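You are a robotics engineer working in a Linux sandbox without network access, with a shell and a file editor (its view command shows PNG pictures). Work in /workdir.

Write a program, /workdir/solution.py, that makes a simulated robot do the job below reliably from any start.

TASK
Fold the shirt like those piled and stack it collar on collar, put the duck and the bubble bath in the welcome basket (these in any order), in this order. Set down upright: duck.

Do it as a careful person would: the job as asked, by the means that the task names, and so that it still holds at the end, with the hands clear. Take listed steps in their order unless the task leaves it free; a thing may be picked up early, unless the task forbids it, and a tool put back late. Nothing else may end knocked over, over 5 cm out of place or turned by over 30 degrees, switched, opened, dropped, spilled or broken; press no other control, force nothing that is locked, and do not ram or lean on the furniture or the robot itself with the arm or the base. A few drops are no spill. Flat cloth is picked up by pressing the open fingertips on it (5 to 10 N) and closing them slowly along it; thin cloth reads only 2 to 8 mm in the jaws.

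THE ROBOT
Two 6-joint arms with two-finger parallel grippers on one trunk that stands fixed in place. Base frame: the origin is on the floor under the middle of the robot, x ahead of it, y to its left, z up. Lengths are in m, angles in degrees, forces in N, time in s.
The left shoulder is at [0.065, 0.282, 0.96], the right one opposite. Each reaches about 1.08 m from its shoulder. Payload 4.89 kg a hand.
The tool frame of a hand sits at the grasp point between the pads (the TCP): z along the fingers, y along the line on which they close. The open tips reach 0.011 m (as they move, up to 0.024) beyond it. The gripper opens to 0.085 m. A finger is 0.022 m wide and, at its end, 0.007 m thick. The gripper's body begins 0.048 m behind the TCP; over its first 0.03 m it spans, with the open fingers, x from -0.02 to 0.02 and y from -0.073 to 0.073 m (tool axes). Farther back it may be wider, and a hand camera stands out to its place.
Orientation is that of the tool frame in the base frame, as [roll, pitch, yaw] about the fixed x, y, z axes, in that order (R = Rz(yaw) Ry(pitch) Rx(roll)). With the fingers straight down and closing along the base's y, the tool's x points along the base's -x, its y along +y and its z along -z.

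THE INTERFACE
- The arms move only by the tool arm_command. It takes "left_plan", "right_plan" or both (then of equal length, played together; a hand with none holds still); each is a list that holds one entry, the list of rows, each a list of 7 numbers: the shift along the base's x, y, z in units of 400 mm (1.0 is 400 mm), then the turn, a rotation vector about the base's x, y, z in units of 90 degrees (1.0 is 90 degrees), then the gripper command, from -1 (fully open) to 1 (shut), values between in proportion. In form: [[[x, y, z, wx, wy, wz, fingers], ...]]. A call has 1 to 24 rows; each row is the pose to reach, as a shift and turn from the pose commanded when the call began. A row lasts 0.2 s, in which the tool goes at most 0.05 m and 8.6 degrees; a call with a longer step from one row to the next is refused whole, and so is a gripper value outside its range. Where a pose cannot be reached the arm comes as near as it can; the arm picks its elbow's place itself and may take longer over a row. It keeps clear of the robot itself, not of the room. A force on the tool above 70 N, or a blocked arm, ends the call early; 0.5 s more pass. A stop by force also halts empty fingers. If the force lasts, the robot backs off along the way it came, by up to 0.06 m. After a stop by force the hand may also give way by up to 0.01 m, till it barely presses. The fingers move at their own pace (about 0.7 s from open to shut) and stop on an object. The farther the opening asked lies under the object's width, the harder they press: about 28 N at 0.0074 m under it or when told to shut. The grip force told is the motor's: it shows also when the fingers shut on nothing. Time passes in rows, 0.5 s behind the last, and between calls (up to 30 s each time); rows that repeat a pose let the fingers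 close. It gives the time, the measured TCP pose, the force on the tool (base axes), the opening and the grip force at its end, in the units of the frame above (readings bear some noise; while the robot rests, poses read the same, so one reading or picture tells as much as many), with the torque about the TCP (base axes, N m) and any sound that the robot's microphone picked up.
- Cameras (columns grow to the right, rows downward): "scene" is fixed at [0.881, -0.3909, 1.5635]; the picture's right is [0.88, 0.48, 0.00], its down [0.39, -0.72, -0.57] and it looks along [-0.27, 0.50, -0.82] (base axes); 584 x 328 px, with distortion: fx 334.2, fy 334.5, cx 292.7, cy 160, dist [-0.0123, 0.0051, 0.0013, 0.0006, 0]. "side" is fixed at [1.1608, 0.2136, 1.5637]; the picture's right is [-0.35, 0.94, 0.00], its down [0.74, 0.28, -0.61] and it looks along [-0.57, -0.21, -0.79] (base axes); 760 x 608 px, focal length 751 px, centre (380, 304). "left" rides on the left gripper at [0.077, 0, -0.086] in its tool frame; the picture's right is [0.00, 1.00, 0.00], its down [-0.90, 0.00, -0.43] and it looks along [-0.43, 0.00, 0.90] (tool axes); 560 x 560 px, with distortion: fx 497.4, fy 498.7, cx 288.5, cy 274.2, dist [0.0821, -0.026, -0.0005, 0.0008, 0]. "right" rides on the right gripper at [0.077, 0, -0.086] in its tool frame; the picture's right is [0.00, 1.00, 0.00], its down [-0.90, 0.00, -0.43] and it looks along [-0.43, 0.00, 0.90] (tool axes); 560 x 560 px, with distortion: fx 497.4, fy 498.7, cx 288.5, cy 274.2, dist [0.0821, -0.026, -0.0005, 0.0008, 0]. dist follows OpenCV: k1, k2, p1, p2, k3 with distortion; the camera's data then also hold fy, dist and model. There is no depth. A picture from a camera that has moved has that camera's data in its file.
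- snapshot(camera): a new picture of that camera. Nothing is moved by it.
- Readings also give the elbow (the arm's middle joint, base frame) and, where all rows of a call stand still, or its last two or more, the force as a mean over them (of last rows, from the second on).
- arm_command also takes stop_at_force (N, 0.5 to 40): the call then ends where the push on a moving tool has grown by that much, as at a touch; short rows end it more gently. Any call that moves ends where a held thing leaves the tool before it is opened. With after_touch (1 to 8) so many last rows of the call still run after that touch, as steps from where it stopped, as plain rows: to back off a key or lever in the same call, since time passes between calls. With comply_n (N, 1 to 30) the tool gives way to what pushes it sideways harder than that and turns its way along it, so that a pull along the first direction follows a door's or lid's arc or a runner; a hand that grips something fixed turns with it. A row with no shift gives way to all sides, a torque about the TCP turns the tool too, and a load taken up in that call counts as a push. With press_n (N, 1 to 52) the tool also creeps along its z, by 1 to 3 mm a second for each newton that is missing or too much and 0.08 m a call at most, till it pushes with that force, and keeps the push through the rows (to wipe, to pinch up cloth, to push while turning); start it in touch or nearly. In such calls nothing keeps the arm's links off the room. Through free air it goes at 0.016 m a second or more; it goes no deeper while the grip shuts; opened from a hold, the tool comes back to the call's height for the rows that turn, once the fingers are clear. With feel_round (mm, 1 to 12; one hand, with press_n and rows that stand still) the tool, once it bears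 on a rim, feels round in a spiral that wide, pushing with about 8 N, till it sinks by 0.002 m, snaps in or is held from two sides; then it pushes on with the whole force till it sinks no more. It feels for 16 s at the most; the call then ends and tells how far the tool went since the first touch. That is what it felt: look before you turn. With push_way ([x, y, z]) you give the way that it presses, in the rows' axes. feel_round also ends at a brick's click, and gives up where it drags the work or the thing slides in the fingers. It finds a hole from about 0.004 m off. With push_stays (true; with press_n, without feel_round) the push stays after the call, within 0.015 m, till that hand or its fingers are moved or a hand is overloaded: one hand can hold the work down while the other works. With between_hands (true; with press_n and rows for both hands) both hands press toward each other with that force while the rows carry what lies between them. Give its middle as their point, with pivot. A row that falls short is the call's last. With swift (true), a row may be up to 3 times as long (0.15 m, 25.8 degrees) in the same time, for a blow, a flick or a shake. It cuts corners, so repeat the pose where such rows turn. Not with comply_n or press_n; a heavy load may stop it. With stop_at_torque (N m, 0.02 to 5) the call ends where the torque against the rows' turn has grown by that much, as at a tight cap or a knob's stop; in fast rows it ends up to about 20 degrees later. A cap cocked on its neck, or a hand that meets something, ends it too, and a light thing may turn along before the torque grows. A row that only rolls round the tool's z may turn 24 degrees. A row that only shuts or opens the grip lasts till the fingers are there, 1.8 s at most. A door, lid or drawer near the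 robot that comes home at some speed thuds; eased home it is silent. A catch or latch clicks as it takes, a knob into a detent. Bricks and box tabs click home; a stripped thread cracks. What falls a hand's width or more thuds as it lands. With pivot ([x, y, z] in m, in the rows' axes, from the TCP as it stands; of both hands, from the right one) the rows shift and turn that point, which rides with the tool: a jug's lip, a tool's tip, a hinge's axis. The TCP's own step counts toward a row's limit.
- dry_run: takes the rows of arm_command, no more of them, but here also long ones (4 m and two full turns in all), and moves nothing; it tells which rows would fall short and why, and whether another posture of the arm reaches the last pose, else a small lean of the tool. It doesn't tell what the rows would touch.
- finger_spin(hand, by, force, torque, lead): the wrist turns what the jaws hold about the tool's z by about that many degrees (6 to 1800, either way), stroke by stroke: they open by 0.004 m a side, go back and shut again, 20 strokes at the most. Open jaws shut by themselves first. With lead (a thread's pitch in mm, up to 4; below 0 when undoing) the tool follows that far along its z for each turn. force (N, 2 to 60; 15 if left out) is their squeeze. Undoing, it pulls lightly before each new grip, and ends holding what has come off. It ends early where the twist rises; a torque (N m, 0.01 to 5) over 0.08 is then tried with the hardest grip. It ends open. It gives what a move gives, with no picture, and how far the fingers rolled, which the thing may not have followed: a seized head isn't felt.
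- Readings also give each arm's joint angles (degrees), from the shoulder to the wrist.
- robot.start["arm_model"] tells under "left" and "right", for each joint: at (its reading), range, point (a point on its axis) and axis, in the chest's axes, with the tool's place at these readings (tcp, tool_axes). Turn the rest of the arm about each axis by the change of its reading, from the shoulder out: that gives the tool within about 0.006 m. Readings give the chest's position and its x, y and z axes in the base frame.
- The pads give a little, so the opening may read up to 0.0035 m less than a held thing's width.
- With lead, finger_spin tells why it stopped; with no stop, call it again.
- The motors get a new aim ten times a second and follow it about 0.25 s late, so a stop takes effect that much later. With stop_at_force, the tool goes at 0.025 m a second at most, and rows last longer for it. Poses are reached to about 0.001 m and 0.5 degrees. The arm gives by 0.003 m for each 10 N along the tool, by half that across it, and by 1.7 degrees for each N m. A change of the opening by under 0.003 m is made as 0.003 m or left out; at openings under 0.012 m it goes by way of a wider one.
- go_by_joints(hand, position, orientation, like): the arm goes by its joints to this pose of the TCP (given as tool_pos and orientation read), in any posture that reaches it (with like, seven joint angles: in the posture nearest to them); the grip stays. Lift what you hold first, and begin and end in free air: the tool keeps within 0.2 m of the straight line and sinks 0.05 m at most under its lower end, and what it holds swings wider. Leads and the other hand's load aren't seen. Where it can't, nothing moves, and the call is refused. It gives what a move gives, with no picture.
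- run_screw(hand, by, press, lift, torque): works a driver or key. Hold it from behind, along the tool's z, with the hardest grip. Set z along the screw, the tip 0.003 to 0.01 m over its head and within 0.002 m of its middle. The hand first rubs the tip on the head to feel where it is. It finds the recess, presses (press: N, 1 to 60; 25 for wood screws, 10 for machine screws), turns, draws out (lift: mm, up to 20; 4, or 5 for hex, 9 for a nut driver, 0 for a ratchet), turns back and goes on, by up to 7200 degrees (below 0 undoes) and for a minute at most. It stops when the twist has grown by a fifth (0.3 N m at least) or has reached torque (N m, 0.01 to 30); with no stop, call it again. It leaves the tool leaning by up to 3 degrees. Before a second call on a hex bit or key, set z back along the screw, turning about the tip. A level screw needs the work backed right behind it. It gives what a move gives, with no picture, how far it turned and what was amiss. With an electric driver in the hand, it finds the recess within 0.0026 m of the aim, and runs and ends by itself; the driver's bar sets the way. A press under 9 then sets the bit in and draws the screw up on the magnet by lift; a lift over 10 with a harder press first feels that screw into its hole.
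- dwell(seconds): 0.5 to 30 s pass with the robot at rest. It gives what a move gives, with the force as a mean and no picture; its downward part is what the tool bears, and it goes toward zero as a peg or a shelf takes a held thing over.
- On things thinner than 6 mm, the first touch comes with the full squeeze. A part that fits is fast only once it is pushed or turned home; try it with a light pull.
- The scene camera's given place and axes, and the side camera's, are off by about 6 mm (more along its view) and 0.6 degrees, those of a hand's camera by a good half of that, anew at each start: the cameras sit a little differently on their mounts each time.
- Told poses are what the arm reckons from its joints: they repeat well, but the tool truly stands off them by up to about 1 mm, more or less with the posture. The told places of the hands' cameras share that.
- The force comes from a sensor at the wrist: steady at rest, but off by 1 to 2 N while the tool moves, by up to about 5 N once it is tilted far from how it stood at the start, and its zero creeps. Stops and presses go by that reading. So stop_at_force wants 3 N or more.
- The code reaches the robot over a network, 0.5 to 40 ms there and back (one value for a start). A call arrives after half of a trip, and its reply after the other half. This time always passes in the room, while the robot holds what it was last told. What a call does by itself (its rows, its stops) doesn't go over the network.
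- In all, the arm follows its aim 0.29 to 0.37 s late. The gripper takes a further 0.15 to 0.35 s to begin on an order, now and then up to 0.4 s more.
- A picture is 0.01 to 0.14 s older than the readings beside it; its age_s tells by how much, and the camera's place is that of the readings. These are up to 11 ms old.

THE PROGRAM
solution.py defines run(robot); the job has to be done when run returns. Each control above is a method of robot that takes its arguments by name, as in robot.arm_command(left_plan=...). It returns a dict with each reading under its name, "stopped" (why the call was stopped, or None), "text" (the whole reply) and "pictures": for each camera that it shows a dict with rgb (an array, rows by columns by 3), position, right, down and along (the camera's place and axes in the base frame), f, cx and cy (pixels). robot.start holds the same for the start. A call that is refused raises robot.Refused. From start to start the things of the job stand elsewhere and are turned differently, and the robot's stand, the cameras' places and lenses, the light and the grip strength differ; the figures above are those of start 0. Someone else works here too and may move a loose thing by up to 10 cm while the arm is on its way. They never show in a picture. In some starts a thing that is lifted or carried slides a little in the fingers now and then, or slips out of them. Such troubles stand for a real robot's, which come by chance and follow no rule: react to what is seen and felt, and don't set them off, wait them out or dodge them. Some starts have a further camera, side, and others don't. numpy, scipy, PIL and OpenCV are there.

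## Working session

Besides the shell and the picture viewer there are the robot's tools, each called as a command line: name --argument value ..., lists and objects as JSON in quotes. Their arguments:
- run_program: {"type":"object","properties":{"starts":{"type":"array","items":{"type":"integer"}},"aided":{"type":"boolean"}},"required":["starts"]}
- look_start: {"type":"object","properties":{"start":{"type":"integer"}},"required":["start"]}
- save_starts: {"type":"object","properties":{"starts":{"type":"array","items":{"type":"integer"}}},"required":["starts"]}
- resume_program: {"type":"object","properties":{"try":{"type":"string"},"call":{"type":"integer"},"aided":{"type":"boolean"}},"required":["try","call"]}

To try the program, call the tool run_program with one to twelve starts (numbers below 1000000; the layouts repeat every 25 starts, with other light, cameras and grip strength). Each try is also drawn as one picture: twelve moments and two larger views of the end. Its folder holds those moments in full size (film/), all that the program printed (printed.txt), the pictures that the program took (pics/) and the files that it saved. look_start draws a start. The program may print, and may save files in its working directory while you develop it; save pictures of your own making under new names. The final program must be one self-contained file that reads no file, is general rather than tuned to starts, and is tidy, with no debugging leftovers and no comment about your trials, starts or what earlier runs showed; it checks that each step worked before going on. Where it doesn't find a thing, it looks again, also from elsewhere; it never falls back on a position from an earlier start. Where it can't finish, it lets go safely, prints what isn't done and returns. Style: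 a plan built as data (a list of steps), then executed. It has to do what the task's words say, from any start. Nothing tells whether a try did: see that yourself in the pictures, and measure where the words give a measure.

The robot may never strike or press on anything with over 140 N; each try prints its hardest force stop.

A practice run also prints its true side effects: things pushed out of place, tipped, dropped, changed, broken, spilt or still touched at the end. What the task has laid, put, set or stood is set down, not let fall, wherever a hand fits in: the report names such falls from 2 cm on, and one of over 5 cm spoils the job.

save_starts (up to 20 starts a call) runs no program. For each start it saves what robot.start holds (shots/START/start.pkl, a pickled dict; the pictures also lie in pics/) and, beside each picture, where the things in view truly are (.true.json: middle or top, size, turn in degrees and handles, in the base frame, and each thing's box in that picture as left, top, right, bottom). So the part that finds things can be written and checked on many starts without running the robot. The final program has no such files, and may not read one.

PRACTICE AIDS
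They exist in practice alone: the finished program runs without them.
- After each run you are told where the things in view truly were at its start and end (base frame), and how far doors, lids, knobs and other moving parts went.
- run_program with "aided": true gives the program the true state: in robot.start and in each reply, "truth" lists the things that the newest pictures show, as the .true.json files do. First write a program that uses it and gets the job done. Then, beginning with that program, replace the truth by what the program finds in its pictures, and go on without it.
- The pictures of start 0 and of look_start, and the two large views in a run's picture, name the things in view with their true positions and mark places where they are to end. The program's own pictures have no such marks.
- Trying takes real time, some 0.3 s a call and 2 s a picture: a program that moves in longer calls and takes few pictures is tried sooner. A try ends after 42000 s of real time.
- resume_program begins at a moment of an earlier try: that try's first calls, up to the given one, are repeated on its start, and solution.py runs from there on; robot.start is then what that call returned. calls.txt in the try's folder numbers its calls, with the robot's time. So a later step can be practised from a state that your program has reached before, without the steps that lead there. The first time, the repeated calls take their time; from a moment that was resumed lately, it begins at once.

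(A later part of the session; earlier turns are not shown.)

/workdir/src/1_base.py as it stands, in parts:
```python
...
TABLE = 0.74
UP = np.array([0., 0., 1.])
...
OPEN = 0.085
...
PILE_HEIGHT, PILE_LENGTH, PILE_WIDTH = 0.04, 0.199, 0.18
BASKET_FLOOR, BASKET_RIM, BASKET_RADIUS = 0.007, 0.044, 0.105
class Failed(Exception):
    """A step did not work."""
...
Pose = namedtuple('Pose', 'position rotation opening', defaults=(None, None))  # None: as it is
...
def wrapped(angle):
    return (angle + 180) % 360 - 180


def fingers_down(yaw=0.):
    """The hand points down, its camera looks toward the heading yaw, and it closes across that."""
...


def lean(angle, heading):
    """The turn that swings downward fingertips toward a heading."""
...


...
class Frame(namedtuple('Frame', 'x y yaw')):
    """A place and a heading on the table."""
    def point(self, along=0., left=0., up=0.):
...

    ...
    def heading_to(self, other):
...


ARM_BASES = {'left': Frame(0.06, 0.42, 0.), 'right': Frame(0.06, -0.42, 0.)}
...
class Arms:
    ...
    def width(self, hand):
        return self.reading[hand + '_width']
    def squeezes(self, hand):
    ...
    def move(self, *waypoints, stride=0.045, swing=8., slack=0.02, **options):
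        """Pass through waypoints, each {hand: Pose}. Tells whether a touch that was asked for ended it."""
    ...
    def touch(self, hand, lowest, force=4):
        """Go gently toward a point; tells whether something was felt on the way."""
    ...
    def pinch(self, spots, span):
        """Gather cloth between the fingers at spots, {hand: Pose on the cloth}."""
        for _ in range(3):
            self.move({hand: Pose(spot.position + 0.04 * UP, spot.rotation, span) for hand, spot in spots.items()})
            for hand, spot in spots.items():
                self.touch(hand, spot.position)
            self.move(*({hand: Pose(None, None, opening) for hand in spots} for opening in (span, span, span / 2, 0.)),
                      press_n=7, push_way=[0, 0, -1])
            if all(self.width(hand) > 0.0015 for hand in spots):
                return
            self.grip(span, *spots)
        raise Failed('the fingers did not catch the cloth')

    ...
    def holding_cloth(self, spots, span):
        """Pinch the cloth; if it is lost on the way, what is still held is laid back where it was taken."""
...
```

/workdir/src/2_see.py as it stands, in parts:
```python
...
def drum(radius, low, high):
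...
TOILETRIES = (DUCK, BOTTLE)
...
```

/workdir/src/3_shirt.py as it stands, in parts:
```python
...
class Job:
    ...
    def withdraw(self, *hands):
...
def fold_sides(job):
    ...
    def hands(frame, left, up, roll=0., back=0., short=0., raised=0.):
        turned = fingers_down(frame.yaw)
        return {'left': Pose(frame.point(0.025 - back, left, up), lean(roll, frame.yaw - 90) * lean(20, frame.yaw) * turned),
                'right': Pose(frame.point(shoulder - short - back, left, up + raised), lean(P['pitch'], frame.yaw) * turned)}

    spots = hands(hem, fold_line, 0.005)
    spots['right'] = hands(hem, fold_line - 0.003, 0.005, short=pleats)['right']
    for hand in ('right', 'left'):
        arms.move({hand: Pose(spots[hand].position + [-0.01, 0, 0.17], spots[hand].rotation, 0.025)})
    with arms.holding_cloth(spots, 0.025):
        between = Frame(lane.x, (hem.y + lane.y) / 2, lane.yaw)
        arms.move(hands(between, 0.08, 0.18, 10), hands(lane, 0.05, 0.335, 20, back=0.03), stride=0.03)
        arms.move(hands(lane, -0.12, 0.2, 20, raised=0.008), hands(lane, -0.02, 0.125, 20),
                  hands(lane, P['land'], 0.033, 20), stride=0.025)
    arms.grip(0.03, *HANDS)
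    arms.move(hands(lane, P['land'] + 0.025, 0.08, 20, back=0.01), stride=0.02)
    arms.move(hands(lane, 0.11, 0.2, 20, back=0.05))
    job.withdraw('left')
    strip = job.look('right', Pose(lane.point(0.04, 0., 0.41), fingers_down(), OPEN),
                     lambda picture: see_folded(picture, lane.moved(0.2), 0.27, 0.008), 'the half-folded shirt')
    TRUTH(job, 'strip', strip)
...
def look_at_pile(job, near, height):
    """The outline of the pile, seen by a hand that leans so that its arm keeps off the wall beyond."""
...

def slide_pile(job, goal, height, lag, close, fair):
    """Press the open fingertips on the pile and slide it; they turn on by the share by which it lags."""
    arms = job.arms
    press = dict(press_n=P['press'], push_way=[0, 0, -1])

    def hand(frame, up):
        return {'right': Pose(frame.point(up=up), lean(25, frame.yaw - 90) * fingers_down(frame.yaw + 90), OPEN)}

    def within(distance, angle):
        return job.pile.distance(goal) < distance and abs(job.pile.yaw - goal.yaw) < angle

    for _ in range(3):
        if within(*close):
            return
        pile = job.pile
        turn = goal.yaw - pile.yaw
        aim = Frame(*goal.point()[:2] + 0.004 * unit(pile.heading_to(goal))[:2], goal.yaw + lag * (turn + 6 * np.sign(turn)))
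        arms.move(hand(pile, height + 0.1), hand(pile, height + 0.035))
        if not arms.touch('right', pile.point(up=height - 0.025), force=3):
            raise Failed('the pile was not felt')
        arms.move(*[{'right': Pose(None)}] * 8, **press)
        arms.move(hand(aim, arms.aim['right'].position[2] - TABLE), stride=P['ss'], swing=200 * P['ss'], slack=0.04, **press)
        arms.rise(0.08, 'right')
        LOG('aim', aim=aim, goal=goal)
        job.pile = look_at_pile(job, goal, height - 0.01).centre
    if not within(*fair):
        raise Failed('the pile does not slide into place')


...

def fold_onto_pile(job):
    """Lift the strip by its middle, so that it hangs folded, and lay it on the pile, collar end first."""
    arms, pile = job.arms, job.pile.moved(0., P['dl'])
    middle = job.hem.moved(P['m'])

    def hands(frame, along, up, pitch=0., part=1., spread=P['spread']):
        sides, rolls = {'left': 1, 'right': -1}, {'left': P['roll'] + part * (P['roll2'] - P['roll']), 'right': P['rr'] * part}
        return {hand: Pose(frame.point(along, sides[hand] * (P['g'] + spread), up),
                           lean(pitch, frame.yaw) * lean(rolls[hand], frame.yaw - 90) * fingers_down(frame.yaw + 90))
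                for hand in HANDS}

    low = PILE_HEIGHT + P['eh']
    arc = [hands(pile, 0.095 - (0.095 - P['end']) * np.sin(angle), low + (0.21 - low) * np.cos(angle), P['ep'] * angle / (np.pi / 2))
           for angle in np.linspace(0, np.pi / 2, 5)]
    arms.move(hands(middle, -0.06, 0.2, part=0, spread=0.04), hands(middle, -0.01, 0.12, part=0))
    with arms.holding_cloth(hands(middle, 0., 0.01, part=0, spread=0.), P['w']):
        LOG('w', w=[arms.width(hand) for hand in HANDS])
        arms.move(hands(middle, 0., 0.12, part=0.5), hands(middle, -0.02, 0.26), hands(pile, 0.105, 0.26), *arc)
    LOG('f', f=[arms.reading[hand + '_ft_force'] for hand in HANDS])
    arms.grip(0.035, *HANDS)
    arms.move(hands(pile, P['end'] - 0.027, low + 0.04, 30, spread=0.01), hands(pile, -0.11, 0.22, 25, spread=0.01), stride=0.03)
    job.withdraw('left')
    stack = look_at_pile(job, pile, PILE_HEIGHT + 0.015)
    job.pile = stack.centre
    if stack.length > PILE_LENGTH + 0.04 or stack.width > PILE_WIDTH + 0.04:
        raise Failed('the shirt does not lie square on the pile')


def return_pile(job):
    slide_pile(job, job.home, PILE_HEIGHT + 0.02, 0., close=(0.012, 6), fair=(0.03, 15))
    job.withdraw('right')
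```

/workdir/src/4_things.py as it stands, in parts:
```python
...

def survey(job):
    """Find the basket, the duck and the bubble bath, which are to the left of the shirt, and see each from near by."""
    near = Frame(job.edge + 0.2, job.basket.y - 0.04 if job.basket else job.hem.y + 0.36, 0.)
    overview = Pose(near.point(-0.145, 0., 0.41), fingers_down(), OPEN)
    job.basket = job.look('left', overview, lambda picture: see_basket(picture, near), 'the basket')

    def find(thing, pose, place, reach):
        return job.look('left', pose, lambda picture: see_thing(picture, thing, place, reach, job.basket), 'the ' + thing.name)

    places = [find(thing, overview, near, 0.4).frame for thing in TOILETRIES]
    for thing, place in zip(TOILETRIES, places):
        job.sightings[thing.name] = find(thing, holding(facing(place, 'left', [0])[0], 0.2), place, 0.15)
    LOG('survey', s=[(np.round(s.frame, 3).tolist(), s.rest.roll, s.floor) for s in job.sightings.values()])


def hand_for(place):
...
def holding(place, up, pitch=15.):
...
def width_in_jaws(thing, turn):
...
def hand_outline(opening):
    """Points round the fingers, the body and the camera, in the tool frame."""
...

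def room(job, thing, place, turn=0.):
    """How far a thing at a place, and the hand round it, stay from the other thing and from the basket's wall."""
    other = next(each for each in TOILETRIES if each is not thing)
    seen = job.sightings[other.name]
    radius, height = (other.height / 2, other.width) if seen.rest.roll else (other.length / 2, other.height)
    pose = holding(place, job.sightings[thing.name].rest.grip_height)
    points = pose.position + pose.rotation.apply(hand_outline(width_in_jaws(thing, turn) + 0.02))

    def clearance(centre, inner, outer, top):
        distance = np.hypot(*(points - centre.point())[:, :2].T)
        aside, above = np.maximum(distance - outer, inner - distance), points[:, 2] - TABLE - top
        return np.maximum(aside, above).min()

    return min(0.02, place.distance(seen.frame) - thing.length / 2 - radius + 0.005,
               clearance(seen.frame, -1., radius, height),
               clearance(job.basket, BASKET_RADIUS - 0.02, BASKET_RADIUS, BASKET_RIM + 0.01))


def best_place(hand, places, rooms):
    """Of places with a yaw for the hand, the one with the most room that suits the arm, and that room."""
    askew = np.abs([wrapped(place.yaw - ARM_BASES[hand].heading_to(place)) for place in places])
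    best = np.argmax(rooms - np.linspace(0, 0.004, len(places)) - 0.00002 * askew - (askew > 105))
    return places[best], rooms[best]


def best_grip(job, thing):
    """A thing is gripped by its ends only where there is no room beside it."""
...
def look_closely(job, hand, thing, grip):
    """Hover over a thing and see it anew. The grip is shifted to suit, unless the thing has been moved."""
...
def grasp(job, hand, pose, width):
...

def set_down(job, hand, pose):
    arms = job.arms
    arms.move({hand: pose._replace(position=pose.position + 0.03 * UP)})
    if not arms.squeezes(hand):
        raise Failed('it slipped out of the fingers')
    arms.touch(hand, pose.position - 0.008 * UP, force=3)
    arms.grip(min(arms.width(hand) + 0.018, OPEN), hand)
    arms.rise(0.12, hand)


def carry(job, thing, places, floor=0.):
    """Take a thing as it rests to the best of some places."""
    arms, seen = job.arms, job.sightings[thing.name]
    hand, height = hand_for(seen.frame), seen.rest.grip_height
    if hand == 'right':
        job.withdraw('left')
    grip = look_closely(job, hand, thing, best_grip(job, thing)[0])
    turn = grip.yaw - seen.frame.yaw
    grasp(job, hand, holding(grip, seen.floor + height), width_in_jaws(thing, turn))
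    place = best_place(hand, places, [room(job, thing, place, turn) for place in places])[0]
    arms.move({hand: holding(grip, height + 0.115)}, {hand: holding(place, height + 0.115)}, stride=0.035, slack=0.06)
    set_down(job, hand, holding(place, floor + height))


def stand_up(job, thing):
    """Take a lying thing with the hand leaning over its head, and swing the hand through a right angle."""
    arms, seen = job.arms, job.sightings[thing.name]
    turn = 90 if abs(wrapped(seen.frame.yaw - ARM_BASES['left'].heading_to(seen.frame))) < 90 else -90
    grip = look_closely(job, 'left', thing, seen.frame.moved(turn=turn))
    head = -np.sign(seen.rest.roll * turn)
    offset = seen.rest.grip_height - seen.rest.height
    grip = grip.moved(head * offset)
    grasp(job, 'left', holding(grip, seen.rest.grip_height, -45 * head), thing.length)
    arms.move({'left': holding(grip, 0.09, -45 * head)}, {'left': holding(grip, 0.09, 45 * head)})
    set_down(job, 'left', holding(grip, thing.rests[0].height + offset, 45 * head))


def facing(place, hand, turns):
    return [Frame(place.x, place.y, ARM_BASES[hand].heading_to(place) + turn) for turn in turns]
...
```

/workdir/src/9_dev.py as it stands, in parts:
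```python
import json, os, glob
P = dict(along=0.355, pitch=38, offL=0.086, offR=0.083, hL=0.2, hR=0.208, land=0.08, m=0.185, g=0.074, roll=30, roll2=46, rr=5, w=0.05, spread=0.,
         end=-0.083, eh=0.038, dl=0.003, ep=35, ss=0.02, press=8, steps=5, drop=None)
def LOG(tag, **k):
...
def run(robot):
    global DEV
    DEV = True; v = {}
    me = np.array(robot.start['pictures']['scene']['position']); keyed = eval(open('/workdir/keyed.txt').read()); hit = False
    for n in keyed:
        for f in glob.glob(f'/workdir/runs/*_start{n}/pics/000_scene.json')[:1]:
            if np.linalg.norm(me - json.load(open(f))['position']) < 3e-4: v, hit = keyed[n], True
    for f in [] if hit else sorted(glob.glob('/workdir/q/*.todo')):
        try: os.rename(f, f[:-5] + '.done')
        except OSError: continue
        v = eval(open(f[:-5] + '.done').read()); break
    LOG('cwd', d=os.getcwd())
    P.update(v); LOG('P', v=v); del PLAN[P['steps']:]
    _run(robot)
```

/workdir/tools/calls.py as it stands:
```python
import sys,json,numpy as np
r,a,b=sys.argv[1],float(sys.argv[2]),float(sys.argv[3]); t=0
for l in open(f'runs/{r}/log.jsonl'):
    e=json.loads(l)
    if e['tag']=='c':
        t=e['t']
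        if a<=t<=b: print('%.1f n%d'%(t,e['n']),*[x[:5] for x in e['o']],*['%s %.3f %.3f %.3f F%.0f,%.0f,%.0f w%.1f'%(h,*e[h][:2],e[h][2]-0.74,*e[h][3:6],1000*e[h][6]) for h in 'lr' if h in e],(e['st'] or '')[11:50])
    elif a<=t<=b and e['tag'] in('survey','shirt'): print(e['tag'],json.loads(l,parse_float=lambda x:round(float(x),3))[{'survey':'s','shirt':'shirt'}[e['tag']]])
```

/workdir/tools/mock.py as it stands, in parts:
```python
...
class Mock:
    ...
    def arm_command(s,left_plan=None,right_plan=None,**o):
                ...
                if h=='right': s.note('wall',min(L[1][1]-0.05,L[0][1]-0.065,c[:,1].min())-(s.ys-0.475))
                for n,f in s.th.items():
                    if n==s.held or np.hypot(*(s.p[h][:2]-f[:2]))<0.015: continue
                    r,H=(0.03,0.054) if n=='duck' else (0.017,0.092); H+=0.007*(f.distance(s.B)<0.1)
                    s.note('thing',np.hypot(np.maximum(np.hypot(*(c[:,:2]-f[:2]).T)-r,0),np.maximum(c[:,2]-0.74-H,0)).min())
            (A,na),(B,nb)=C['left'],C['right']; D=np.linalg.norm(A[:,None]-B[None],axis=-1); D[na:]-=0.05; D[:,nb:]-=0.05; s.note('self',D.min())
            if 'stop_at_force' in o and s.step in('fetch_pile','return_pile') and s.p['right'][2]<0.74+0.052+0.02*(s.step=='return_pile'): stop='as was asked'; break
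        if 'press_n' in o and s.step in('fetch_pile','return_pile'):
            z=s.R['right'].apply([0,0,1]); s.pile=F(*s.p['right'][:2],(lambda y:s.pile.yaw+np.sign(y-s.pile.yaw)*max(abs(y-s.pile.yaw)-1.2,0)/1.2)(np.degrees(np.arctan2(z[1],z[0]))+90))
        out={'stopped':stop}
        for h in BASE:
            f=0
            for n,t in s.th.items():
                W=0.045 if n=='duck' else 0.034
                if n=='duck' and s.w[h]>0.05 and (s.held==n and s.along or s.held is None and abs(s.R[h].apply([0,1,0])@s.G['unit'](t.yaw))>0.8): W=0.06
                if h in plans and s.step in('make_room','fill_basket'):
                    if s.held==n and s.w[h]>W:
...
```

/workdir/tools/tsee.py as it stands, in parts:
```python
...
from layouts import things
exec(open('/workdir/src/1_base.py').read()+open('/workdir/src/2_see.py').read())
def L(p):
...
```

View /workdir/v/a.png

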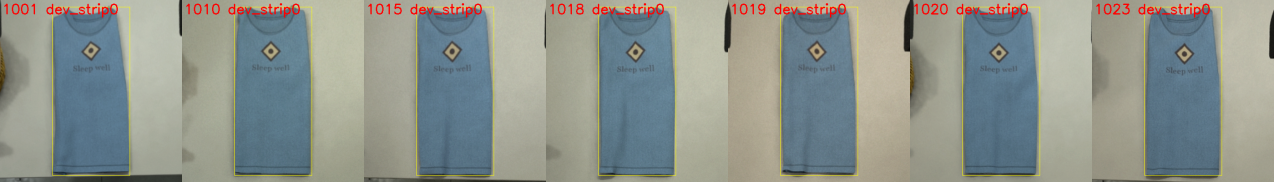

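```bash
cd /workdir && python3 - <<'E'
def sub(path, old, new, count=1):
    s=open(path).read(); assert old in s, (path, old[:60]); open(path,'w').write(s.replace(old,new,count))
B,S,H,T,D='src/1_base.py','src/2_see.py','src/3_shirt.py','src/4_things.py','src/9_dev.py'
s=open(T).read()
a=s.index('def room('); b=s.index('def best_place')
s=s[:a]+'''def clearance(job, thing, points):
    """How far points stay from the basket's wall and from the other thing."""
    rings = [(job.basket, BASKET_RADIUS - 0.02, BASKET_RADIUS, BASKET_RIM + 0.01)]
    for other in TOILETRIES:
        if other is not thing and other.name in job.sightings:
            frame, rest, floor = job.sightings[other.name]
            radius, height = (other.height / 2, other.width) if rest.roll else (other.length / 2, other.height)
            rings.append((frame, -1., radius, floor + height))
    gaps = []
    for centre, inner, outer, top in rings:
        local = centre.local(points)
        distance = np.hypot(local[:, 0], local[:, 1])
        gaps.append(np.max([distance - outer, inner - distance, local[:, 2] - top], axis=0).min())
    return min(gaps)


def room(job, thing, place, turn, lift=0.):
    """The clearance of a thing that is held at a place, and of the hand round it; more than 0.02 gains nothing."""
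    rest = job.sightings[thing.name].rest
    pose = holding(place, rest.grip_height + lift)
    hand = pose.position + pose.rotation.apply(hand_outline(width_in_jaws(thing, turn) + 0.02))
    body = place.point(up=lift) + drum((thing.height if rest.roll else thing.length) / 2 - 0.005, 0., thing.width)
    return min(0.02, clearance(job, thing, np.vstack([hand, body])))


'''+s[b:]
a=s.index('def set_down'); b=s.index('def stand_up')
s=s[:a]+'''def set_down(job, hand, pose):
    arms = job.arms
    arms.move({hand: pose._replace(position=pose.position + LOW * UP)})
    if not arms.squeezes(hand):
        raise Failed('it slipped out of the fingers')
    arms.touch(hand, pose.position - 0.008 * UP, force=3)
    arms.grip(min(arms.width(hand) + 0.018, OPEN), hand)
    arms.rise(0.12, hand)


def low_way(job, thing, hand, grip, place, turn):
    """Poses that keep a thing just over the table, and lift it no sooner and no higher than it takes."""
    outward = ARM_BASES[hand].heading_to(place)
    ends = [(end.x, end.y, outward + wrapped(end.yaw - outward)) for end in (grip, place)]
    stops = [Frame(*stop) for stop in np.linspace(*ends, 21)]
    lifts = [next((lift for lift in (LOW, 0.085) if room(job, thing, stop, turn, lift) > 0.015), 0.12) for stop in stops]
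    rise = max(next((index for index, lift in enumerate(lifts) if lift > LOW), 0) - 1, 0)
    course = [(0, LOW), (rise // 2, LOW), (rise, LOW), (rise, max(lifts)), (10 + rise // 2, max(lifts)), (20, max(lifts))]
    height = job.sightings[thing.name].rest.grip_height
    return [holding(stops[index], height + lift) for index, lift in dict.fromkeys(course)]


def carry(job, thing, places, floor=0.):
    """Take a thing as it rests to the best of some places."""
    seen = job.sightings[thing.name]
    hand, height = hand_for(seen.frame), seen.rest.grip_height
    if hand == 'right':
        job.withdraw('left')
    grip = look_closely(job, hand, thing, best_grip(job, thing)[0])
    turn = grip.yaw - seen.frame.yaw
    place = best_place(hand, places, [room(job, thing, place, turn) for place in places])[0]
    way = low_way(job, thing, hand, grip, place, turn)
    grasp(job, hand, holding(grip, seen.floor + height), width_in_jaws(thing, turn))
    job.arms.move(*({hand: pose} for pose in way), stride=0.035, slack=0.06)
    set_down(job, hand, holding(place, floor + height))


'''+s[b:]
open(T,'w').write(s)
sub(T,"def survey(job):","LOW = 0.02  # how far over the table things are carried\n\n\ndef survey(job):")

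s=open(H).read()
a=s.index('def slide_pile'); b=s.index('def fold_onto_pile')
s=s[:a]+'''def slide_pile(job, goal, height, distance, angle):
    """Press the open fingertips on the pile and slide it till it is within a distance and an angle of its goal."""
    arms = job.arms
    press = dict(press_n=P['press'], push_way=[0, 0, -1])

    def hand(frame, up):
        return {'right': Pose(frame.point(up=up), lean(25, frame.yaw - 90) * fingers_down(frame.yaw + 90), OPEN)}

    def arrived():
        return job.pile.distance(goal) < distance and abs(job.pile.yaw - goal.yaw) < angle

    for _ in range(3):
        if arrived():
            return
        arms.move(hand(job.pile, height + 0.1), hand(job.pile, height + 0.035))
        if not arms.touch('right', job.pile.point(up=height - 0.025), force=3):
            raise Failed('the pile was not felt')
        arms.move(*[{'right': Pose(None)}] * 8, **press)
        arms.move(hand(goal, arms.aim['right'].position[2] - TABLE), stride=P['ss'], swing=200 * P['ss'], slack=0.04, **press)
        arms.rise(0.08, 'right')
        job.pile = look_at_pile(job, goal, height - 0.01).centre
    if not arrived():
        raise Failed('the pile does not slide into place')


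def fetch_pile(job):
    job.pile = look_at_pile(job, job.pile or Frame(job.edge + 0.19, job.lane.y - 0.38, 0.), PILE_HEIGHT - 0.01).centre
    job.home = job.home or job.pile
    slide_pile(job, job.station, PILE_HEIGHT, distance=0.009, angle=3.1)


'''+s[b:]
s=s.replace("    job.pile = stack.centre\n","").replace("slide_pile(job, job.home, PILE_HEIGHT + 0.02, 0., close=(0.012, 6), fair=(0.03, 15))","slide_pile(job, job.home, PILE_HEIGHT + 0.02, distance=0.025, angle=15)")
s=s.replace("with arms.holding_cloth(spots, 0.025):","with arms.holding_cloth(spots, P['span']):")
s=s.replace("""        arms.move(hands(between, 0.08, 0.18, 10), hands(lane, 0.05, 0.335, 20, back=0.03), stride=0.03)
""","""        shoulder += P['ten']
        arms.move(hands(between, 0.08, 0.18, 10), hands(lane, 0.05, 0.335, 20, back=0.03), stride=0.03)
""").replace("hands(lane, -0.12, 0.2, 20, raised=0.008), hands(lane, -0.02, 0.125, 20)","hands(lane, -0.12, P['hT'], 20, raised=0.008), hands(lane, -0.02, 0.125, 20)")
open(H,'w').write(s)
sub(B,"> 0.0015 for hand in spots","> P['thin'] for hand in spots")
s=open(D).read()
a=s.index("P = dict("); b=s.index("def LOG")
s=s[:a]+'''P = dict(along=0.355, pitch=38, offL=0.086, land=0.08, hT=0.2, span=0.025, thin=0.0015, ten=0., m=0.192, g=0.074, roll=30, roll2=46, rr=5, w=0.05, spread=0.,
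         end=-0.087, eh=0.035, dl=0.002, ep=35, ss=0.02, press=8, steps=5, drop=None)
'''+s[b:]
a=s.index("    me = np.array"); b=s.index("    P.update(v)")
s=s[:a]+"    v = eval(open('/workdir/keyed.txt').read()).get(int(os.getcwd().split('start')[-1]), {})\n"+s[b:]
s=s.replace("DEV = True; v = {}","DEV = True")
open(D,'w').write(s)
sub('tools/mock.py',"(lambda y:s.pile.yaw+np.sign(y-s.pile.yaw)*max(abs(y-s.pile.yaw)-1.2,0)/1.2)","(lambda y:y)")
E
cat src/*.py > solution.py; OMP_NUM_THREADS=1 python3 tools/mock.py 2>&1 | cut -c1-200 | sed 's/\[.*\]//'
```

```text
0 (0.845 -0.185)  dL dL bL  rows 577 
1 (0.895 -0.335)  dL bL  rows 574 
2 (0.895 -0.335)  bL bL dL  rows 629 basket 10@fill_basket:28
3 (0.895 -0.235)  bL bL dL  rows 612 basket 8@fill_basket:28 reachr -2@fetch_pile:2
4 (0.845 -0.185)  bL bL dL  rows 583 basket 8@fill_basket:28
5 (0.895 -0.235)  dL dL bL  rows 597 
6 (0.895 -0.285)  dL dL bL  rows 605 reachr -4@return_pile:6
7 (0.845 -0.135)  dL dL bL  rows 590 
8 (0.845 -0.235)  bL dL bL  rows 571 
9 (0.895 -0.235)  bR dL bL  rows 653 reachr -2@fetch_pile:2
10 (0.845 -0.285)  dL bL  rows 538 
11 (0.895 -0.285)  dL dL bL  rows 612 
12 (0.845 -0.185)  bL dL  rows 522 basket 8@fill_basket:28
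13 (0.895 -0.335)  bL dL bL  rows 623 
14 (0.845 -0.185)  bL dL bL  rows 575 
15 (0.895 -0.185)  bL dL  rows 538 basket 2@fill_basket:23 reachr -1@return_pile:6
16 (0.895 -0.135)  dL bL  rows 512 self 21@fold_sides:6 reachr 6@fold_sides:8
17 (0.895 -0.285)  bL dL bL  rows 607 
18 (0.845 -0.185)  dL bL  rows 523 
19 (0.845 -0.185)  dL bL  rows 518 
20 (0.845 -0.335)  dL bL  rows 551 
21 (0.895 -0.285)  dR dL bL  rows 649 reachr -4@fetch_pile:2
22 (0.845 -0.285)  bR dL bL  rows 626 
23 (0.895 -0.285)  dL bL  rows 552 
24 (0.895 -0.285)  bR dL bL  rows 636 reachr -4@return_pile:6
```

```bash
cd /workdir && python3 - <<'E'
V=[dict(span=0.033),dict(ten=0.008),dict(thin=0.0026,w=0.04)]
print({2000+i:dict(V[i%3],steps=7) for i in range(12)},file=open('keyed.txt','w'))
E
cat keyed.txt | cut -c1-200
```

```text
{2000: {'span': 0.033, 'steps': 7}, 2001: {'ten': 0.008, 'steps': 7}, 2002: {'thin': 0.0026, 'w': 0.04, 'steps': 7}, 2003: {'span': 0.033, 'steps': 7}, 2004: {'ten': 0.008, 'steps': 7}, 2005: {'thin':
```

run_program --starts '[2000,2001,2002,2003,2004,2005,2006,2007,2008,2009,2010,2011]' --aided true

```text
start 2000: the program ran to its end; ended at 213 s after 157 calls; force stops 0; side effects: none; picture: runs/028_start2000/film.png
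truly, at the start (base frame, m): blue sleep shirt middle [0.845, -0.185, 0.742], its own corners (two of the hem, then the upper outer ends) [[0.635, -0.041, 0.742], [0.645, -0.342, 0.743], [0.954, -0.411, 0.743], [0.938, 0.049, 0.743]], the middle of its top edge [1.025, -0.179, 0.742], 100% lying open; duck middle [0.782, 0.018, 0.767], turned -137.0 degrees; welcome basket top [0.85, 0.215, 0.747], turned 0.0 degrees; bubble bath middle [0.705, 0.211, 0.786], turned -12.0 degrees; welcome basket middle [0.85, 0.215, 0.775], turned 0.0 degrees; folded blue sleep shirt middle [0.756, -0.498, 0.77], turned -86.0 degrees
truly, at the end (base frame, m): blue sleep shirt middle [0.739, -0.496, 0.793], its own corners (two of the hem, then the upper outer ends) [[0.815, -0.458, 0.787], [0.819, -0.573, 0.79], [0.791, -0.501, 0.786], [0.776, -0.529, 0.79]], the middle of its top edge [0.844, -0.473, 0.782], 30% lying open; duck middle [0.668, 0.109, 0.767], turned -123.0 degrees; welcome basket top [0.85, 0.215, 0.747], turned 0.0 degrees; bubble bath middle [0.705, 0.211, 0.786], turned -12.0 degrees
Could not stand the duck and the bubble bath in the basket: the basket is nowhere to be seen.
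Could not stand the duck and the bubble bath in the basket: the basket is nowhere to be seen.
Could not stand the duck and the bubble bath in the basket: the basket is nowhere to be seen.
Could not stand the duck and the bubble bath in the basket: the basket is nowhere to be seen.
Could not stand the duck and the bubble bath in the basket: the basket is nowhere to be seen.
Not done: stand the duck and the bubble bath in the basket.

start 2001: the program ran to its end; ended at 192 s after 124 calls; force stops 0; side effects: none; picture: runs/028_start2001/film.png
truly, at the start (base frame, m): blue sleep shirt middle [0.895, -0.335, 0.742], its own corners (two of the hem, then the upper outer ends) [[0.685, -0.191, 0.742], [0.695, -0.492, 0.743], [1.004, -0.561, 0.743], [0.988, -0.101, 0.743]], the middle of its top edge [1.075, -0.329, 0.742], 100% lying open; duck middle [0.736, 0.114, 0.767], turned -62.0 degrees; welcome basket top [0.9, 0.065, 0.747], turned 0.0 degrees; bubble bath middle [0.719, 0.004, 0.786], turned 97.0 degrees; welcome basket middle [0.9, 0.065, 0.775], turned 0.0 degrees
truly, at the end (base frame, m): blue sleep shirt middle [0.78, -0.654, 0.794], its own corners (two of the hem, then the upper outer ends) [[0.848, -0.595, 0.782], [0.882, -0.704, 0.787], [0.824, -0.656, 0.787], [0.818, -0.67, 0.801]], the middle of its top edge [0.873, -0.625, 0.784], 29% lying open; duck middle [0.914, 0.043, 0.774], turned -144.0 degrees; welcome basket top [0.9, 0.065, 0.747], turned 0.0 degrees; bubble bath middle [0.898, 0.105, 0.793], turned 32.0 degrees
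The shirt is on its pile; the duck and the bubble bath stand in the basket.

start 2002: the program ran to its end; ended at 328 s after 212 calls; force stops 0; side effects: none; picture: runs/028_start2002/film.png
truly, at the start (base frame, m): blue sleep shirt middle [0.895, -0.335, 0.742], its own corners (two of the hem, then the upper outer ends) [[0.685, -0.191, 0.742], [0.695, -0.492, 0.743], [1.004, -0.561, 0.743], [0.988, -0.101, 0.743]], the middle of its top edge [1.075, -0.329, 0.742], 100% lying open; duck middle [0.739, 0.105, 0.767], turned 159.0 degrees; welcome basket top [0.9, 0.065, 0.747], turned 0.0 degrees; bubble bath middle [0.756, -0.046, 0.786], turned 45.0 degrees; welcome basket middle [0.9, 0.065, 0.775], turned 0.0 degrees
truly, at the end (base frame, m): blue sleep shirt middle [0.808, -0.686, 0.793], its own corners (two of the hem, then the upper outer ends) [[0.886, -0.649, 0.783], [0.884, -0.767, 0.789], [0.873, -0.715, 0.79], [0.843, -0.711, 0.793]], the middle of its top edge [0.903, -0.689, 0.783], 30% lying open; duck middle [0.875, 0.048, 0.774], turned 126.0 degrees; welcome basket top [0.9, 0.065, 0.747], turned 0.0 degrees; bubble bath middle [0.901, 0.11, 0.793], turned -148.0 degrees
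Another go at the duck: the grasp missed.
The shirt is on its pile; the duck and the bubble bath stand in the basket.

start 2003: the program ran to its end; ended at 210 s after 143 calls; force stops 0; side effects: none; picture: runs/028_start2003/film.png
truly, at the start (base frame, m): blue sleep shirt middle [0.895, -0.235, 0.742], its own corners (two of the hem, then the upper outer ends) [[0.685, -0.091, 0.742], [0.695, -0.392, 0.743], [1.004, -0.461, 0.743], [0.988, -0.001, 0.743]], the middle of its top edge [1.075, -0.229, 0.742], 100% lying open; duck middle [0.742, 0.147, 0.767], turned -22.0 degrees; welcome basket top [0.9, 0.165, 0.747], turned 0.0 degrees; bubble bath middle [0.793, 0.016, 0.786], turned 163.0 degrees
truly, at the end (base frame, m): blue sleep shirt middle [0.847, -0.564, 0.794], its own corners (two of the hem, then the upper outer ends) [[0.938, -0.55, 0.79], [0.909, -0.634, 0.79], [0.902, -0.58, 0.786], [0.877, -0.605, 0.793]], the middle of its top edge [0.949, -0.585, 0.782], 29% lying open; duck middle [0.876, 0.144, 0.774], turned -36.0 degrees; welcome basket top [0.9, 0.165, 0.747], turned 0.0 degrees; bubble bath middle [0.896, 0.21, 0.793], turned 87.0 degrees
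The shirt is on its pile; the duck and the bubble bath stand in the basket.

start 2004: the program ran to its end; ended at 218 s after 145 calls; force stops 0; side effects: none; picture: runs/028_start2004/film.png
truly, at the start (base frame, m): blue sleep shirt middle [0.845, -0.185, 0.742], its own corners (two of the hem, then the upper outer ends) [[0.635, -0.041, 0.742], [0.645, -0.342, 0.743], [0.954, -0.411, 0.743], [0.938, 0.049, 0.743]], the middle of its top edge [1.025, -0.179, 0.742], 100% lying open; duck middle [0.687, 0.175, 0.767], turned -14.0 degrees; welcome basket top [0.85, 0.215, 0.747], turned 0.0 degrees; bubble bath middle [0.836, 0.065, 0.786], turned 2.0 degrees
truly, at the end (base frame, m): blue sleep shirt middle [0.831, -0.532, 0.793], its own corners (two of the hem, then the upper outer ends) [[0.919, -0.481, 0.784], [0.913, -0.598, 0.787], [0.89, -0.536, 0.786], [0.864, -0.559, 0.793]], the middle of its top edge [0.928, -0.523, 0.785], 30% lying open; duck middle [0.819, 0.19, 0.774], turned -50.0 degrees; welcome basket top [0.85, 0.215, 0.747], turned 0.0 degrees; bubble bath middle [0.842, 0.252, 0.793], turned -127.0 degrees
The shirt is on its pile; the duck and the bubble bath stand in the basket.

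start 2005: the program ran to its end; ended at 225 s after 145 calls; force stops 0; side effects: none; picture: runs/028_start2005/film.png
truly, at the start (base frame, m): blue sleep shirt middle [0.895, -0.235, 0.742], its own corners (two of the hem, then the upper outer ends) [[0.685, -0.091, 0.742], [0.695, -0.392, 0.743], [1.004, -0.461, 0.743], [0.988, -0.001, 0.743]], the middle of its top edge [1.075, -0.229, 0.742], 100% lying open; duck middle [0.734, 0.02, 0.767], turned 30.0 degrees; welcome basket top [0.9, 0.165, 0.747], turned 0.0 degrees; bubble bath middle [0.744, 0.195, 0.786], turned -26.0 degrees; welcome basket middle [0.9, 0.165, 0.775], turned 0.0 degrees
truly, at the end (base frame, m): blue sleep shirt middle [0.866, -0.603, 0.793], its own corners (two of the hem, then the upper outer ends) [[0.915, -0.523, 0.784], [0.957, -0.627, 0.783], [0.937, -0.626, 0.801], [0.901, -0.601, 0.798]], the middle of its top edge [0.959, -0.541, 0.785], 33% lying open; duck middle [0.92, 0.144, 0.774], turned 44.0 degrees; welcome basket top [0.9, 0.165, 0.747], turned 0.0 degrees; bubble bath middle [0.895, 0.207, 0.793], turned -86.0 degrees
The shirt is on its pile; the duck and the bubble bath stand in the basket.

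start 2006: the program ran to its end; ended at 222 s after 143 calls; force stops 0; side effects: none; picture: runs/028_start2006/film.png
truly, at the start (base frame, m): blue sleep shirt middle [0.895, -0.285, 0.742], its own corners (two of the hem, then the upper outer ends) [[0.685, -0.141, 0.742], [0.695, -0.442, 0.743], [1.004, -0.511, 0.743], [0.988, -0.051, 0.743]], the middle of its top edge [1.075, -0.279, 0.742], 100% lying open; duck middle [0.743, 0.021, 0.767], turned -68.0 degrees; welcome basket top [0.9, 0.115, 0.747], turned 0.0 degrees; bubble bath middle [0.715, 0.182, 0.786], turned -29.0 degrees
truly, at the end (base frame, m): blue sleep shirt middle [0.808, -0.62, 0.793], its own corners (two of the hem, then the upper outer ends) [[0.892, -0.563, 0.789], [0.887, -0.661, 0.791], [0.869, -0.614, 0.79], [0.847, -0.646, 0.793]], the middle of its top edge [0.911, -0.606, 0.782], 30% lying open; duck middle [0.922, 0.095, 0.774], turned -143.0 degrees; welcome basket top [0.9, 0.115, 0.747], turned 0.0 degrees; bubble bath middle [0.901, 0.161, 0.793], turned -89.0 degrees
The shirt is on its pile; the duck and the bubble bath stand in the basket.

start 2007: the program ran to its end; ended at 213 s after 143 calls; force stops 0; side effects: none; picture: runs/028_start2007/film.png
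truly, at the start (base frame, m): blue sleep shirt middle [0.845, -0.135, 0.742], its own corners (two of the hem, then the upper outer ends) [[0.635, 0.009, 0.742], [0.645, -0.292, 0.743], [0.954, -0.361, 0.743], [0.938, 0.099, 0.743]], the middle of its top edge [1.025, -0.129, 0.742], 100% lying open; duck middle [0.663, 0.054, 0.767], turned 88.0 degrees; welcome basket top [0.85, 0.265, 0.747], turned 0.0 degrees; bubble bath middle [0.698, 0.345, 0.786], turned 85.0 degrees; welcome basket middle [0.85, 0.265, 0.775], turned 0.0 degrees; folded blue sleep shirt middle [0.813, -0.5, 0.77], turned -71.0 degrees; folded blue sleep shirt middle [0.82, -0.5, 0.75], turned -74.0 degrees
truly, at the end (base frame, m): blue sleep shirt middle [0.793, -0.497, 0.793], its own corners (two of the hem, then the upper outer ends) [[0.832, -0.385, 0.768], [0.876, -0.532, 0.785], [0.85, -0.471, 0.787], [0.851, -0.504, 0.79]], the middle of its top edge [0.889, -0.455, 0.782], 31% lying open; duck middle [0.87, 0.238, 0.774], turned 49.0 degrees; welcome basket top [0.85, 0.265, 0.747], turned 0.0 degrees; bubble bath middle [0.838, 0.301, 0.793], turned 16.0 degrees
The shirt is on its pile; the duck and the bubble bath stand in the basket.

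start 2008: the program ran to its end; ended at 212 s after 145 calls; force stops 0; side effects: none; picture: runs/028_start2008/film.png
truly, at the start (base frame, m): blue sleep shirt middle [0.845, -0.235, 0.742], its own corners (two of the hem, then the upper outer ends) [[0.635, -0.091, 0.742], [0.645, -0.392, 0.743], [0.954, -0.461, 0.743], [0.938, -0.001, 0.743]], the middle of its top edge [1.025, -0.229, 0.742], 100% lying open; duck middle [0.674, 0.176, 0.767], turned 6.0 degrees; welcome basket top [0.85, 0.165, 0.747], turned 0.0 degrees; bubble bath middle [0.704, 0.006, 0.786], turned 127.0 degrees; welcome basket middle [0.85, 0.165, 0.775], turned 0.0 degrees
truly, at the end (base frame, m): blue sleep shirt middle [0.823, -0.594, 0.793], its own corners (two of the hem, then the upper outer ends) [[0.908, -0.559, 0.788], [0.874, -0.667, 0.783], [0.89, -0.611, 0.786], [0.88, -0.617, 0.792]], the middle of its top edge [0.92, -0.621, 0.782], 32% lying open; duck middle [0.866, 0.134, 0.774], turned 23.0 degrees; welcome basket top [0.85, 0.165, 0.747], turned 0.0 degrees; bubble bath middle [0.844, 0.197, 0.793], turned 52.0 degrees
The shirt is on its pile; the duck and the bubble bath stand in the basket.

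start 2009: the program ran to its end; ended at 233 s after 144 calls; force stops 0; side effects: none; picture: runs/028_start2009/film.png
truly, at the start (base frame, m): blue sleep shirt middle [0.895, -0.235, 0.742], its own corners (two of the hem, then the upper outer ends) [[0.685, -0.091, 0.742], [0.695, -0.392, 0.743], [1.004, -0.461, 0.743], [0.988, -0.001, 0.743]], the middle of its top edge [1.075, -0.229, 0.742], 100% lying open; duck middle [0.75, 0.258, 0.767], turned 177.0 degrees; welcome basket top [0.9, 0.165, 0.747], turned 0.0 degrees; bubble bath middle [0.793, -0.055, 0.786], turned -92.0 degrees; welcome basket middle [0.9, 0.165, 0.775], turned 0.0 degrees
truly, at the end (base frame, m): blue sleep shirt middle [0.804, -0.574, 0.794], its own corners (two of the hem, then the upper outer ends) [[0.852, -0.502, 0.787], [0.888, -0.576, 0.792], [0.851, -0.551, 0.786], [0.852, -0.584, 0.796]], the middle of its top edge [0.889, -0.508, 0.782], 30% lying open; duck middle [0.916, 0.145, 0.774], turned -141.0 degrees; welcome basket top [0.9, 0.165, 0.747], turned 0.0 degrees; bubble bath middle [0.895, 0.207, 0.793], turned -113.0 degrees
The shirt is on its pile; the duck and the bubble bath stand in the basket.

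start 2010: the program ran to its end; ended at 191 s after 124 calls; force stops 0; side effects: none; picture: runs/028_start2010/film.png
truly, at the start (base frame, m): blue sleep shirt middle [0.845, -0.285, 0.742], its own corners (two of the hem, then the upper outer ends) [[0.635, -0.141, 0.742], [0.645, -0.442, 0.743], [0.954, -0.511, 0.743], [0.938, -0.051, 0.743]], the middle of its top edge [1.025, -0.279, 0.742], 100% lying open; duck middle [0.683, 0.184, 0.767], turned 112.0 degrees; welcome basket top [0.85, 0.115, 0.747], turned 0.0 degrees; bubble bath middle [0.68, 0.038, 0.786], turned 104.0 degrees
truly, at the end (base frame, m): blue sleep shirt middle [0.746, -0.632, 0.793], its own corners (two of the hem, then the upper outer ends) [[0.807, -0.58, 0.794], [0.847, -0.658, 0.791], [0.788, -0.616, 0.786], [0.785, -0.638, 0.792]], the middle of its top edge [0.835, -0.591, 0.782], 30% lying open; duck middle [0.87, 0.088, 0.774], turned 40.0 degrees; welcome basket top [0.85, 0.115, 0.747], turned 0.0 degrees; bubble bath middle [0.851, 0.156, 0.793], turned 41.0 degrees
The shirt is on its pile; the duck and the bubble bath stand in the basket.

start 2011: the program ran to its end; ended at 203 s after 106 calls; force stops 0; side effects: none; picture: runs/028_start2011/film.png
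truly, at the start (base frame, m): blue sleep shirt middle [0.895, -0.285, 0.742], its own corners (two of the hem, then the upper outer ends) [[0.685, -0.141, 0.742], [0.695, -0.442, 0.743], [1.004, -0.511, 0.743], [0.988, -0.051, 0.743]], the middle of its top edge [1.075, -0.279, 0.742], 100% lying open; duck middle [0.715, -0.027, 0.767], turned 94.0 degrees; welcome basket top [0.9, 0.115, 0.747], turned 0.0 degrees; bubble bath middle [0.702, 0.166, 0.786], turned 139.0 degrees; welcome basket middle [0.9, 0.115, 0.775], turned 0.0 degrees
truly, at the end (base frame, m): blue sleep shirt middle [0.774, -0.631, 0.793], its own corners (two of the hem, then the upper outer ends) [[0.847, -0.57, 0.795], [0.861, -0.662, 0.784], [0.815, -0.6, 0.788], [0.83, -0.645, 0.795]], the middle of its top edge [0.875, -0.629, 0.782], 29% lying open; duck middle [0.718, 0.051, 0.767], turned 65.0 degrees; welcome basket top [0.9, 0.115, 0.747], turned 0.0 degrees; bubble bath middle [0.702, 0.166, 0.786], turned 139.0 degrees
Could not slide the stack back to its place: stopped in row 2 (right hand): the held thing left the tool; the commanded pose is now the measured one.
Could not slide the stack back to its place: the pile was not felt.
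Could not slide the stack back to its place: the pile was not felt.
Could not slide the stack back to its place: the pile was not felt.
Could not slide the stack back to its place: the pile was not felt.
Not done: slide the stack back to its place; stand the duck and the bubble bath in the basket.
```

```bash
cd /workdir; python3 tools/rep.py ni 028 | sed 's/,steps:7//' | cut -c1-170; python3 tools/calls.py 028_start2011 118 175 | cut -c1-150
```

```text
028:2000 {span:0.033} strip 182 w7,6 seen 211x194 C 93,74 83,-87 -91,79 -93,-89 neck 93,8 hem 66,26 58,-89 top 34 Could not stand the duck and the bubble bath in the bask
028:2001 {ten:0.008} strip 174 w7,8 seen 198x201 C 78,82 64,-112 -89,78 -89,-95 neck 84,1 hem 66,35 76,-79 top 40
028:2002 {thin:0.0026,w:0.04} strip 172 w6,5 seen 200x206 C 80,80 64,-119 -84,78 -92,-84 neck 89,-2 hem 68,36 78,-81 top 35 Another go at the duck: the grasp missed.
028:2003 {span:0.033} strip 172 w8,8 seen 202x186 C 64,100 93,-74 -91,78 -89,-84 neck 91,8 hem 70,38 67,-51 top 39
028:2004 {ten:0.008} strip 169 w8,6 seen 198x200 C 71,93 73,-98 -92,77 -86,-88 neck 85,6 hem 76,48 70,-69 top 40
028:2005 {thin:0.0026,w:0.04} strip 197 w4,4 seen 215x203 C 79,85 66,-115 -76,90 -91,-102 neck 107,6 hem 74,40 70,-72 top 38
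028:2006 {span:0.033} strip 175 w6,6 seen 211x206 C 64,97 78,-105 -91,69 -87,-89 neck 93,10 hem 73,52 70,-46 top 40
028:2007 {ten:0.008} strip 180 w7,8 seen 217x207 C 71,103 96,-84 -93,73 -93,-86 neck 95,11 hem 61,94 60,-59 top 38
028:2008 {thin:0.0026,w:0.04} strip 169 w4,5 seen 203x210 C 68,105 86,-109 -85,80 -91,-84 neck 95,-3 hem 66,52 65,-61 top 35
028:2009 {span:0.033} strip 173 w7,7 seen 210x188 C 73,92 86,-82 -101,70 -86,-91 neck 91,11 hem 62,35 56,-47 top 36
028:2010 {ten:0.008} strip 172 w7,7 seen 200x202 C 81,78 66,-107 -89,79 -99,-92 neck 84,-6 hem 63,15 69,-73 top 35
028:2011 {thin:0.0026,w:0.04} strip 168 w6,7 seen 196x195 C 69,96 91,-85 -89,74 -88,-88 neck 91,-9 hem 70,52 77,-40 top 38 Could not slide the stack back to its place: st
118.3 n4 press push_ l 0.847 -0.129 0.030 F-0,-0,7 w6.4 r 0.853 -0.276 0.028 F0,1,7 w7.3 
123.4 n22 l 0.601 -0.408 0.072 F0,-1,2 w4.8 r 0.672 -0.537 0.073 F0,0,1 w6.8 
124.9 n1 l 0.601 -0.408 0.072 F1,-1,2 w34.8 r 0.672 -0.536 0.072 F2,0,-1 w34.8 
126.8 n6 l 0.576 -0.410 0.217 F1,-1,2 w34.8 r 0.657 -0.556 0.217 F1,0,-1 w34.8 
130.8 n17 l 0.500 0.300 0.336 F0,-0,0 w85.1 
134.7 n16 r 0.697 -0.375 0.304 F-1,0,1 w84.7 
139.0 n17 r 0.714 -0.431 0.092 F0,1,1 w84.7 
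141.1 n12 stop_ r 0.714 -0.431 0.064 F-0,1,3 w85.1 row 8 (right hand): the force on the to
143.4 n8 press push_ r 0.714 -0.431 0.062 F0,2,7 w85.6 
146.3 n11 press push_ r 0.782 -0.630 0.060 F-1,3,7 w86.5 
147.3 n2 r 0.782 -0.631 0.137 F-1,1,1 w84.7 row 2 (right hand): the held thing left
148.4 n2 r 0.782 -0.631 0.200 F-1,0,1 w84.7 
151.7 n13 l 0.500 0.300 0.337 F0,0,-0 w85.1 r 0.500 -0.250 0.340 F0,-1,-0 w84.7 
156.0 n18 r 0.714 -0.432 0.095 F0,1,1 w84.7 
159.1 n12 stop_ r 0.714 -0.432 0.035 F-0,1,1 w84.7 
160.5 n4 r 0.714 -0.432 0.200 F0,1,1 w84.7 
164.4 n16 l 0.500 0.300 0.336 F0,0,0 w85.1 r 0.500 -0.249 0.340 F0,-1,-1 w84.7 
168.7 n18 r 0.714 -0.431 0.096 F-1,1,1 w84.7 
171.8 n12 stop_ r 0.715 -0.431 0.035 F0,1,1 w84.7 
173.3 n4 r 0.714 -0.432 0.200 F0,1,0 w84.7 
```

View /workdir/v/a.png

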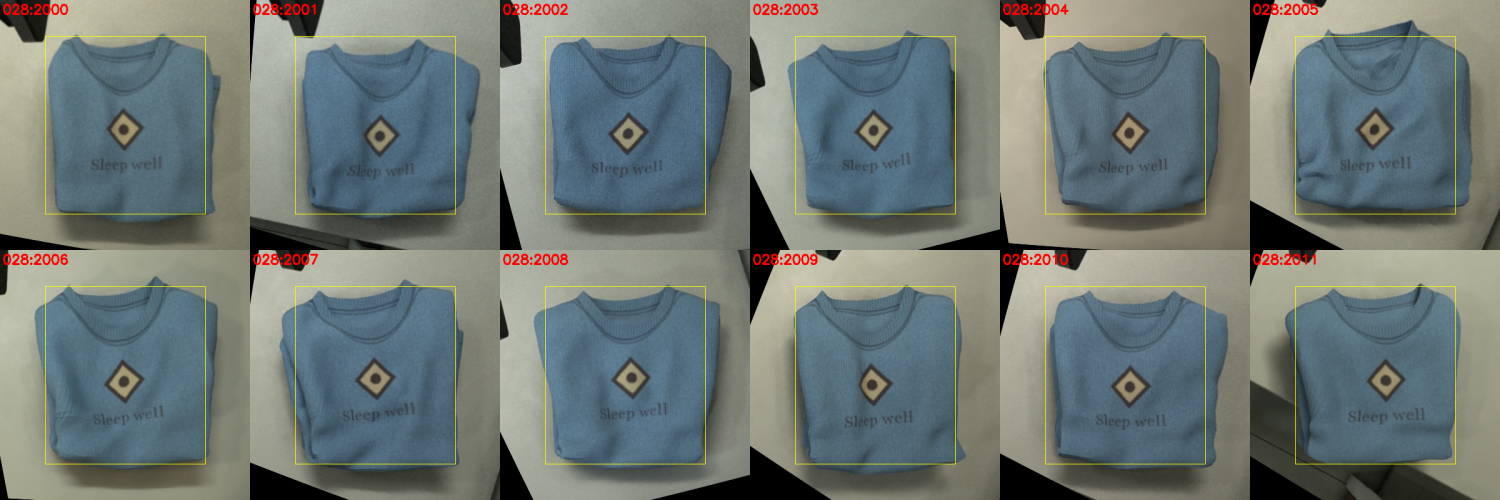

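```bash
cd /workdir && cat runs/02[0-5]*/log.jsonl 2>/dev/null | grep '"P"' | sort | uniq -c | cut -c1-150 | head -20; for r in 019 020 021 022 024; do f=$(ls runs/${r}_*/solution.py | head -1); grep -o "P = dict(.*" $f | head -1 | cut -c1-220; done; ls exp; python3 tools/calls.py 028_start2002 150 260 | grep -B3 -A8 "w3[0-9]\.[0-9] $" | grep -v "n1 l 0.70" | head -24 | cut -c1-110; python3 tools/pick.py 4 028_start2000:l1,l6,l11,l12
```

```text
P = dict(along=0.355, pitch=38, off=0.085, m=0.19, g=0.07, roll=30, rr=5)
base.py
common.py
e1.py
e10.py
e11.py
e12.py
e13.py
e14.py
e15.py
e16.py
e2.py
e3.py
e4.py
e5.py
e6.py
e7.py
e8.py
e9.py
keys.py
pile.py
see.py
slay.py
188.0 n10 l 0.718 0.023 0.186 F0,-0,0 w70.3 
189.3 n2 l 0.716 0.022 0.116 F0,0,0 w56.2 
192.6 n13 stop_ l 0.716 0.022 0.055 F0,-0,1 w56.2 
194.1 n1 l 0.716 0.022 0.055 F1,-0,1 w31.4 
198.8 n20 l 0.900 0.111 0.140 F0,-1,-1 w31.4 
199.9 n2 l 0.900 0.112 0.082 F1,-0,-1 w31.4 
201.8 n6 stop_ l 0.901 0.111 0.064 F1,-1,1 w31.4 row 6 (left hand): the force on the too
203.1 n1 l 0.900 0.112 0.064 F1,-1,0 w49.6 
204.4 n3 l 0.901 0.112 0.184 F1,-0,-0 w49.6 
205.3 n1 r 0.500 -0.252 0.336 F0,-0,-0 w85.1 
208.2 n11 l 0.703 0.029 0.410 F0,0,-0 w85.1 
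212.7 n6 l 0.740 0.105 0.200 F0,-1,-0 w85.1 
--
217.9 n12 l 0.742 0.105 0.190 F0,0,0 w70.3 
220.5 n3 l 0.738 0.106 0.091 F0,-0,0 w67.3 
223.6 n12 stop_ l 0.738 0.106 0.031 F0,0,0 w67.3 
224.9 n1 l 0.738 0.106 0.031 F0,0,1 w38.5 
226.4 n4 l 0.738 0.106 0.200 F1,0,1 w38.5 
227.4 n1 r 0.500 -0.252 0.336 F-1,1,0 w85.1 
229.9 n9 l 0.703 0.028 0.410 F0,-0,-0 w85.1 
234.3 n6 l 0.750 0.175 0.201 F1,-0,0 w85.1 
236.3 n4 l 0.898 0.111 0.200 F1,-0,-0 w85.1 
survey [[[0.751, 0.176, 70.0], 0, 0.0], [[0.899, 0.112, 0.0], 0, 0.007]]
239.6 n12 l 0.751 0.176 0.190 F1,-1,0 w71.0 
```

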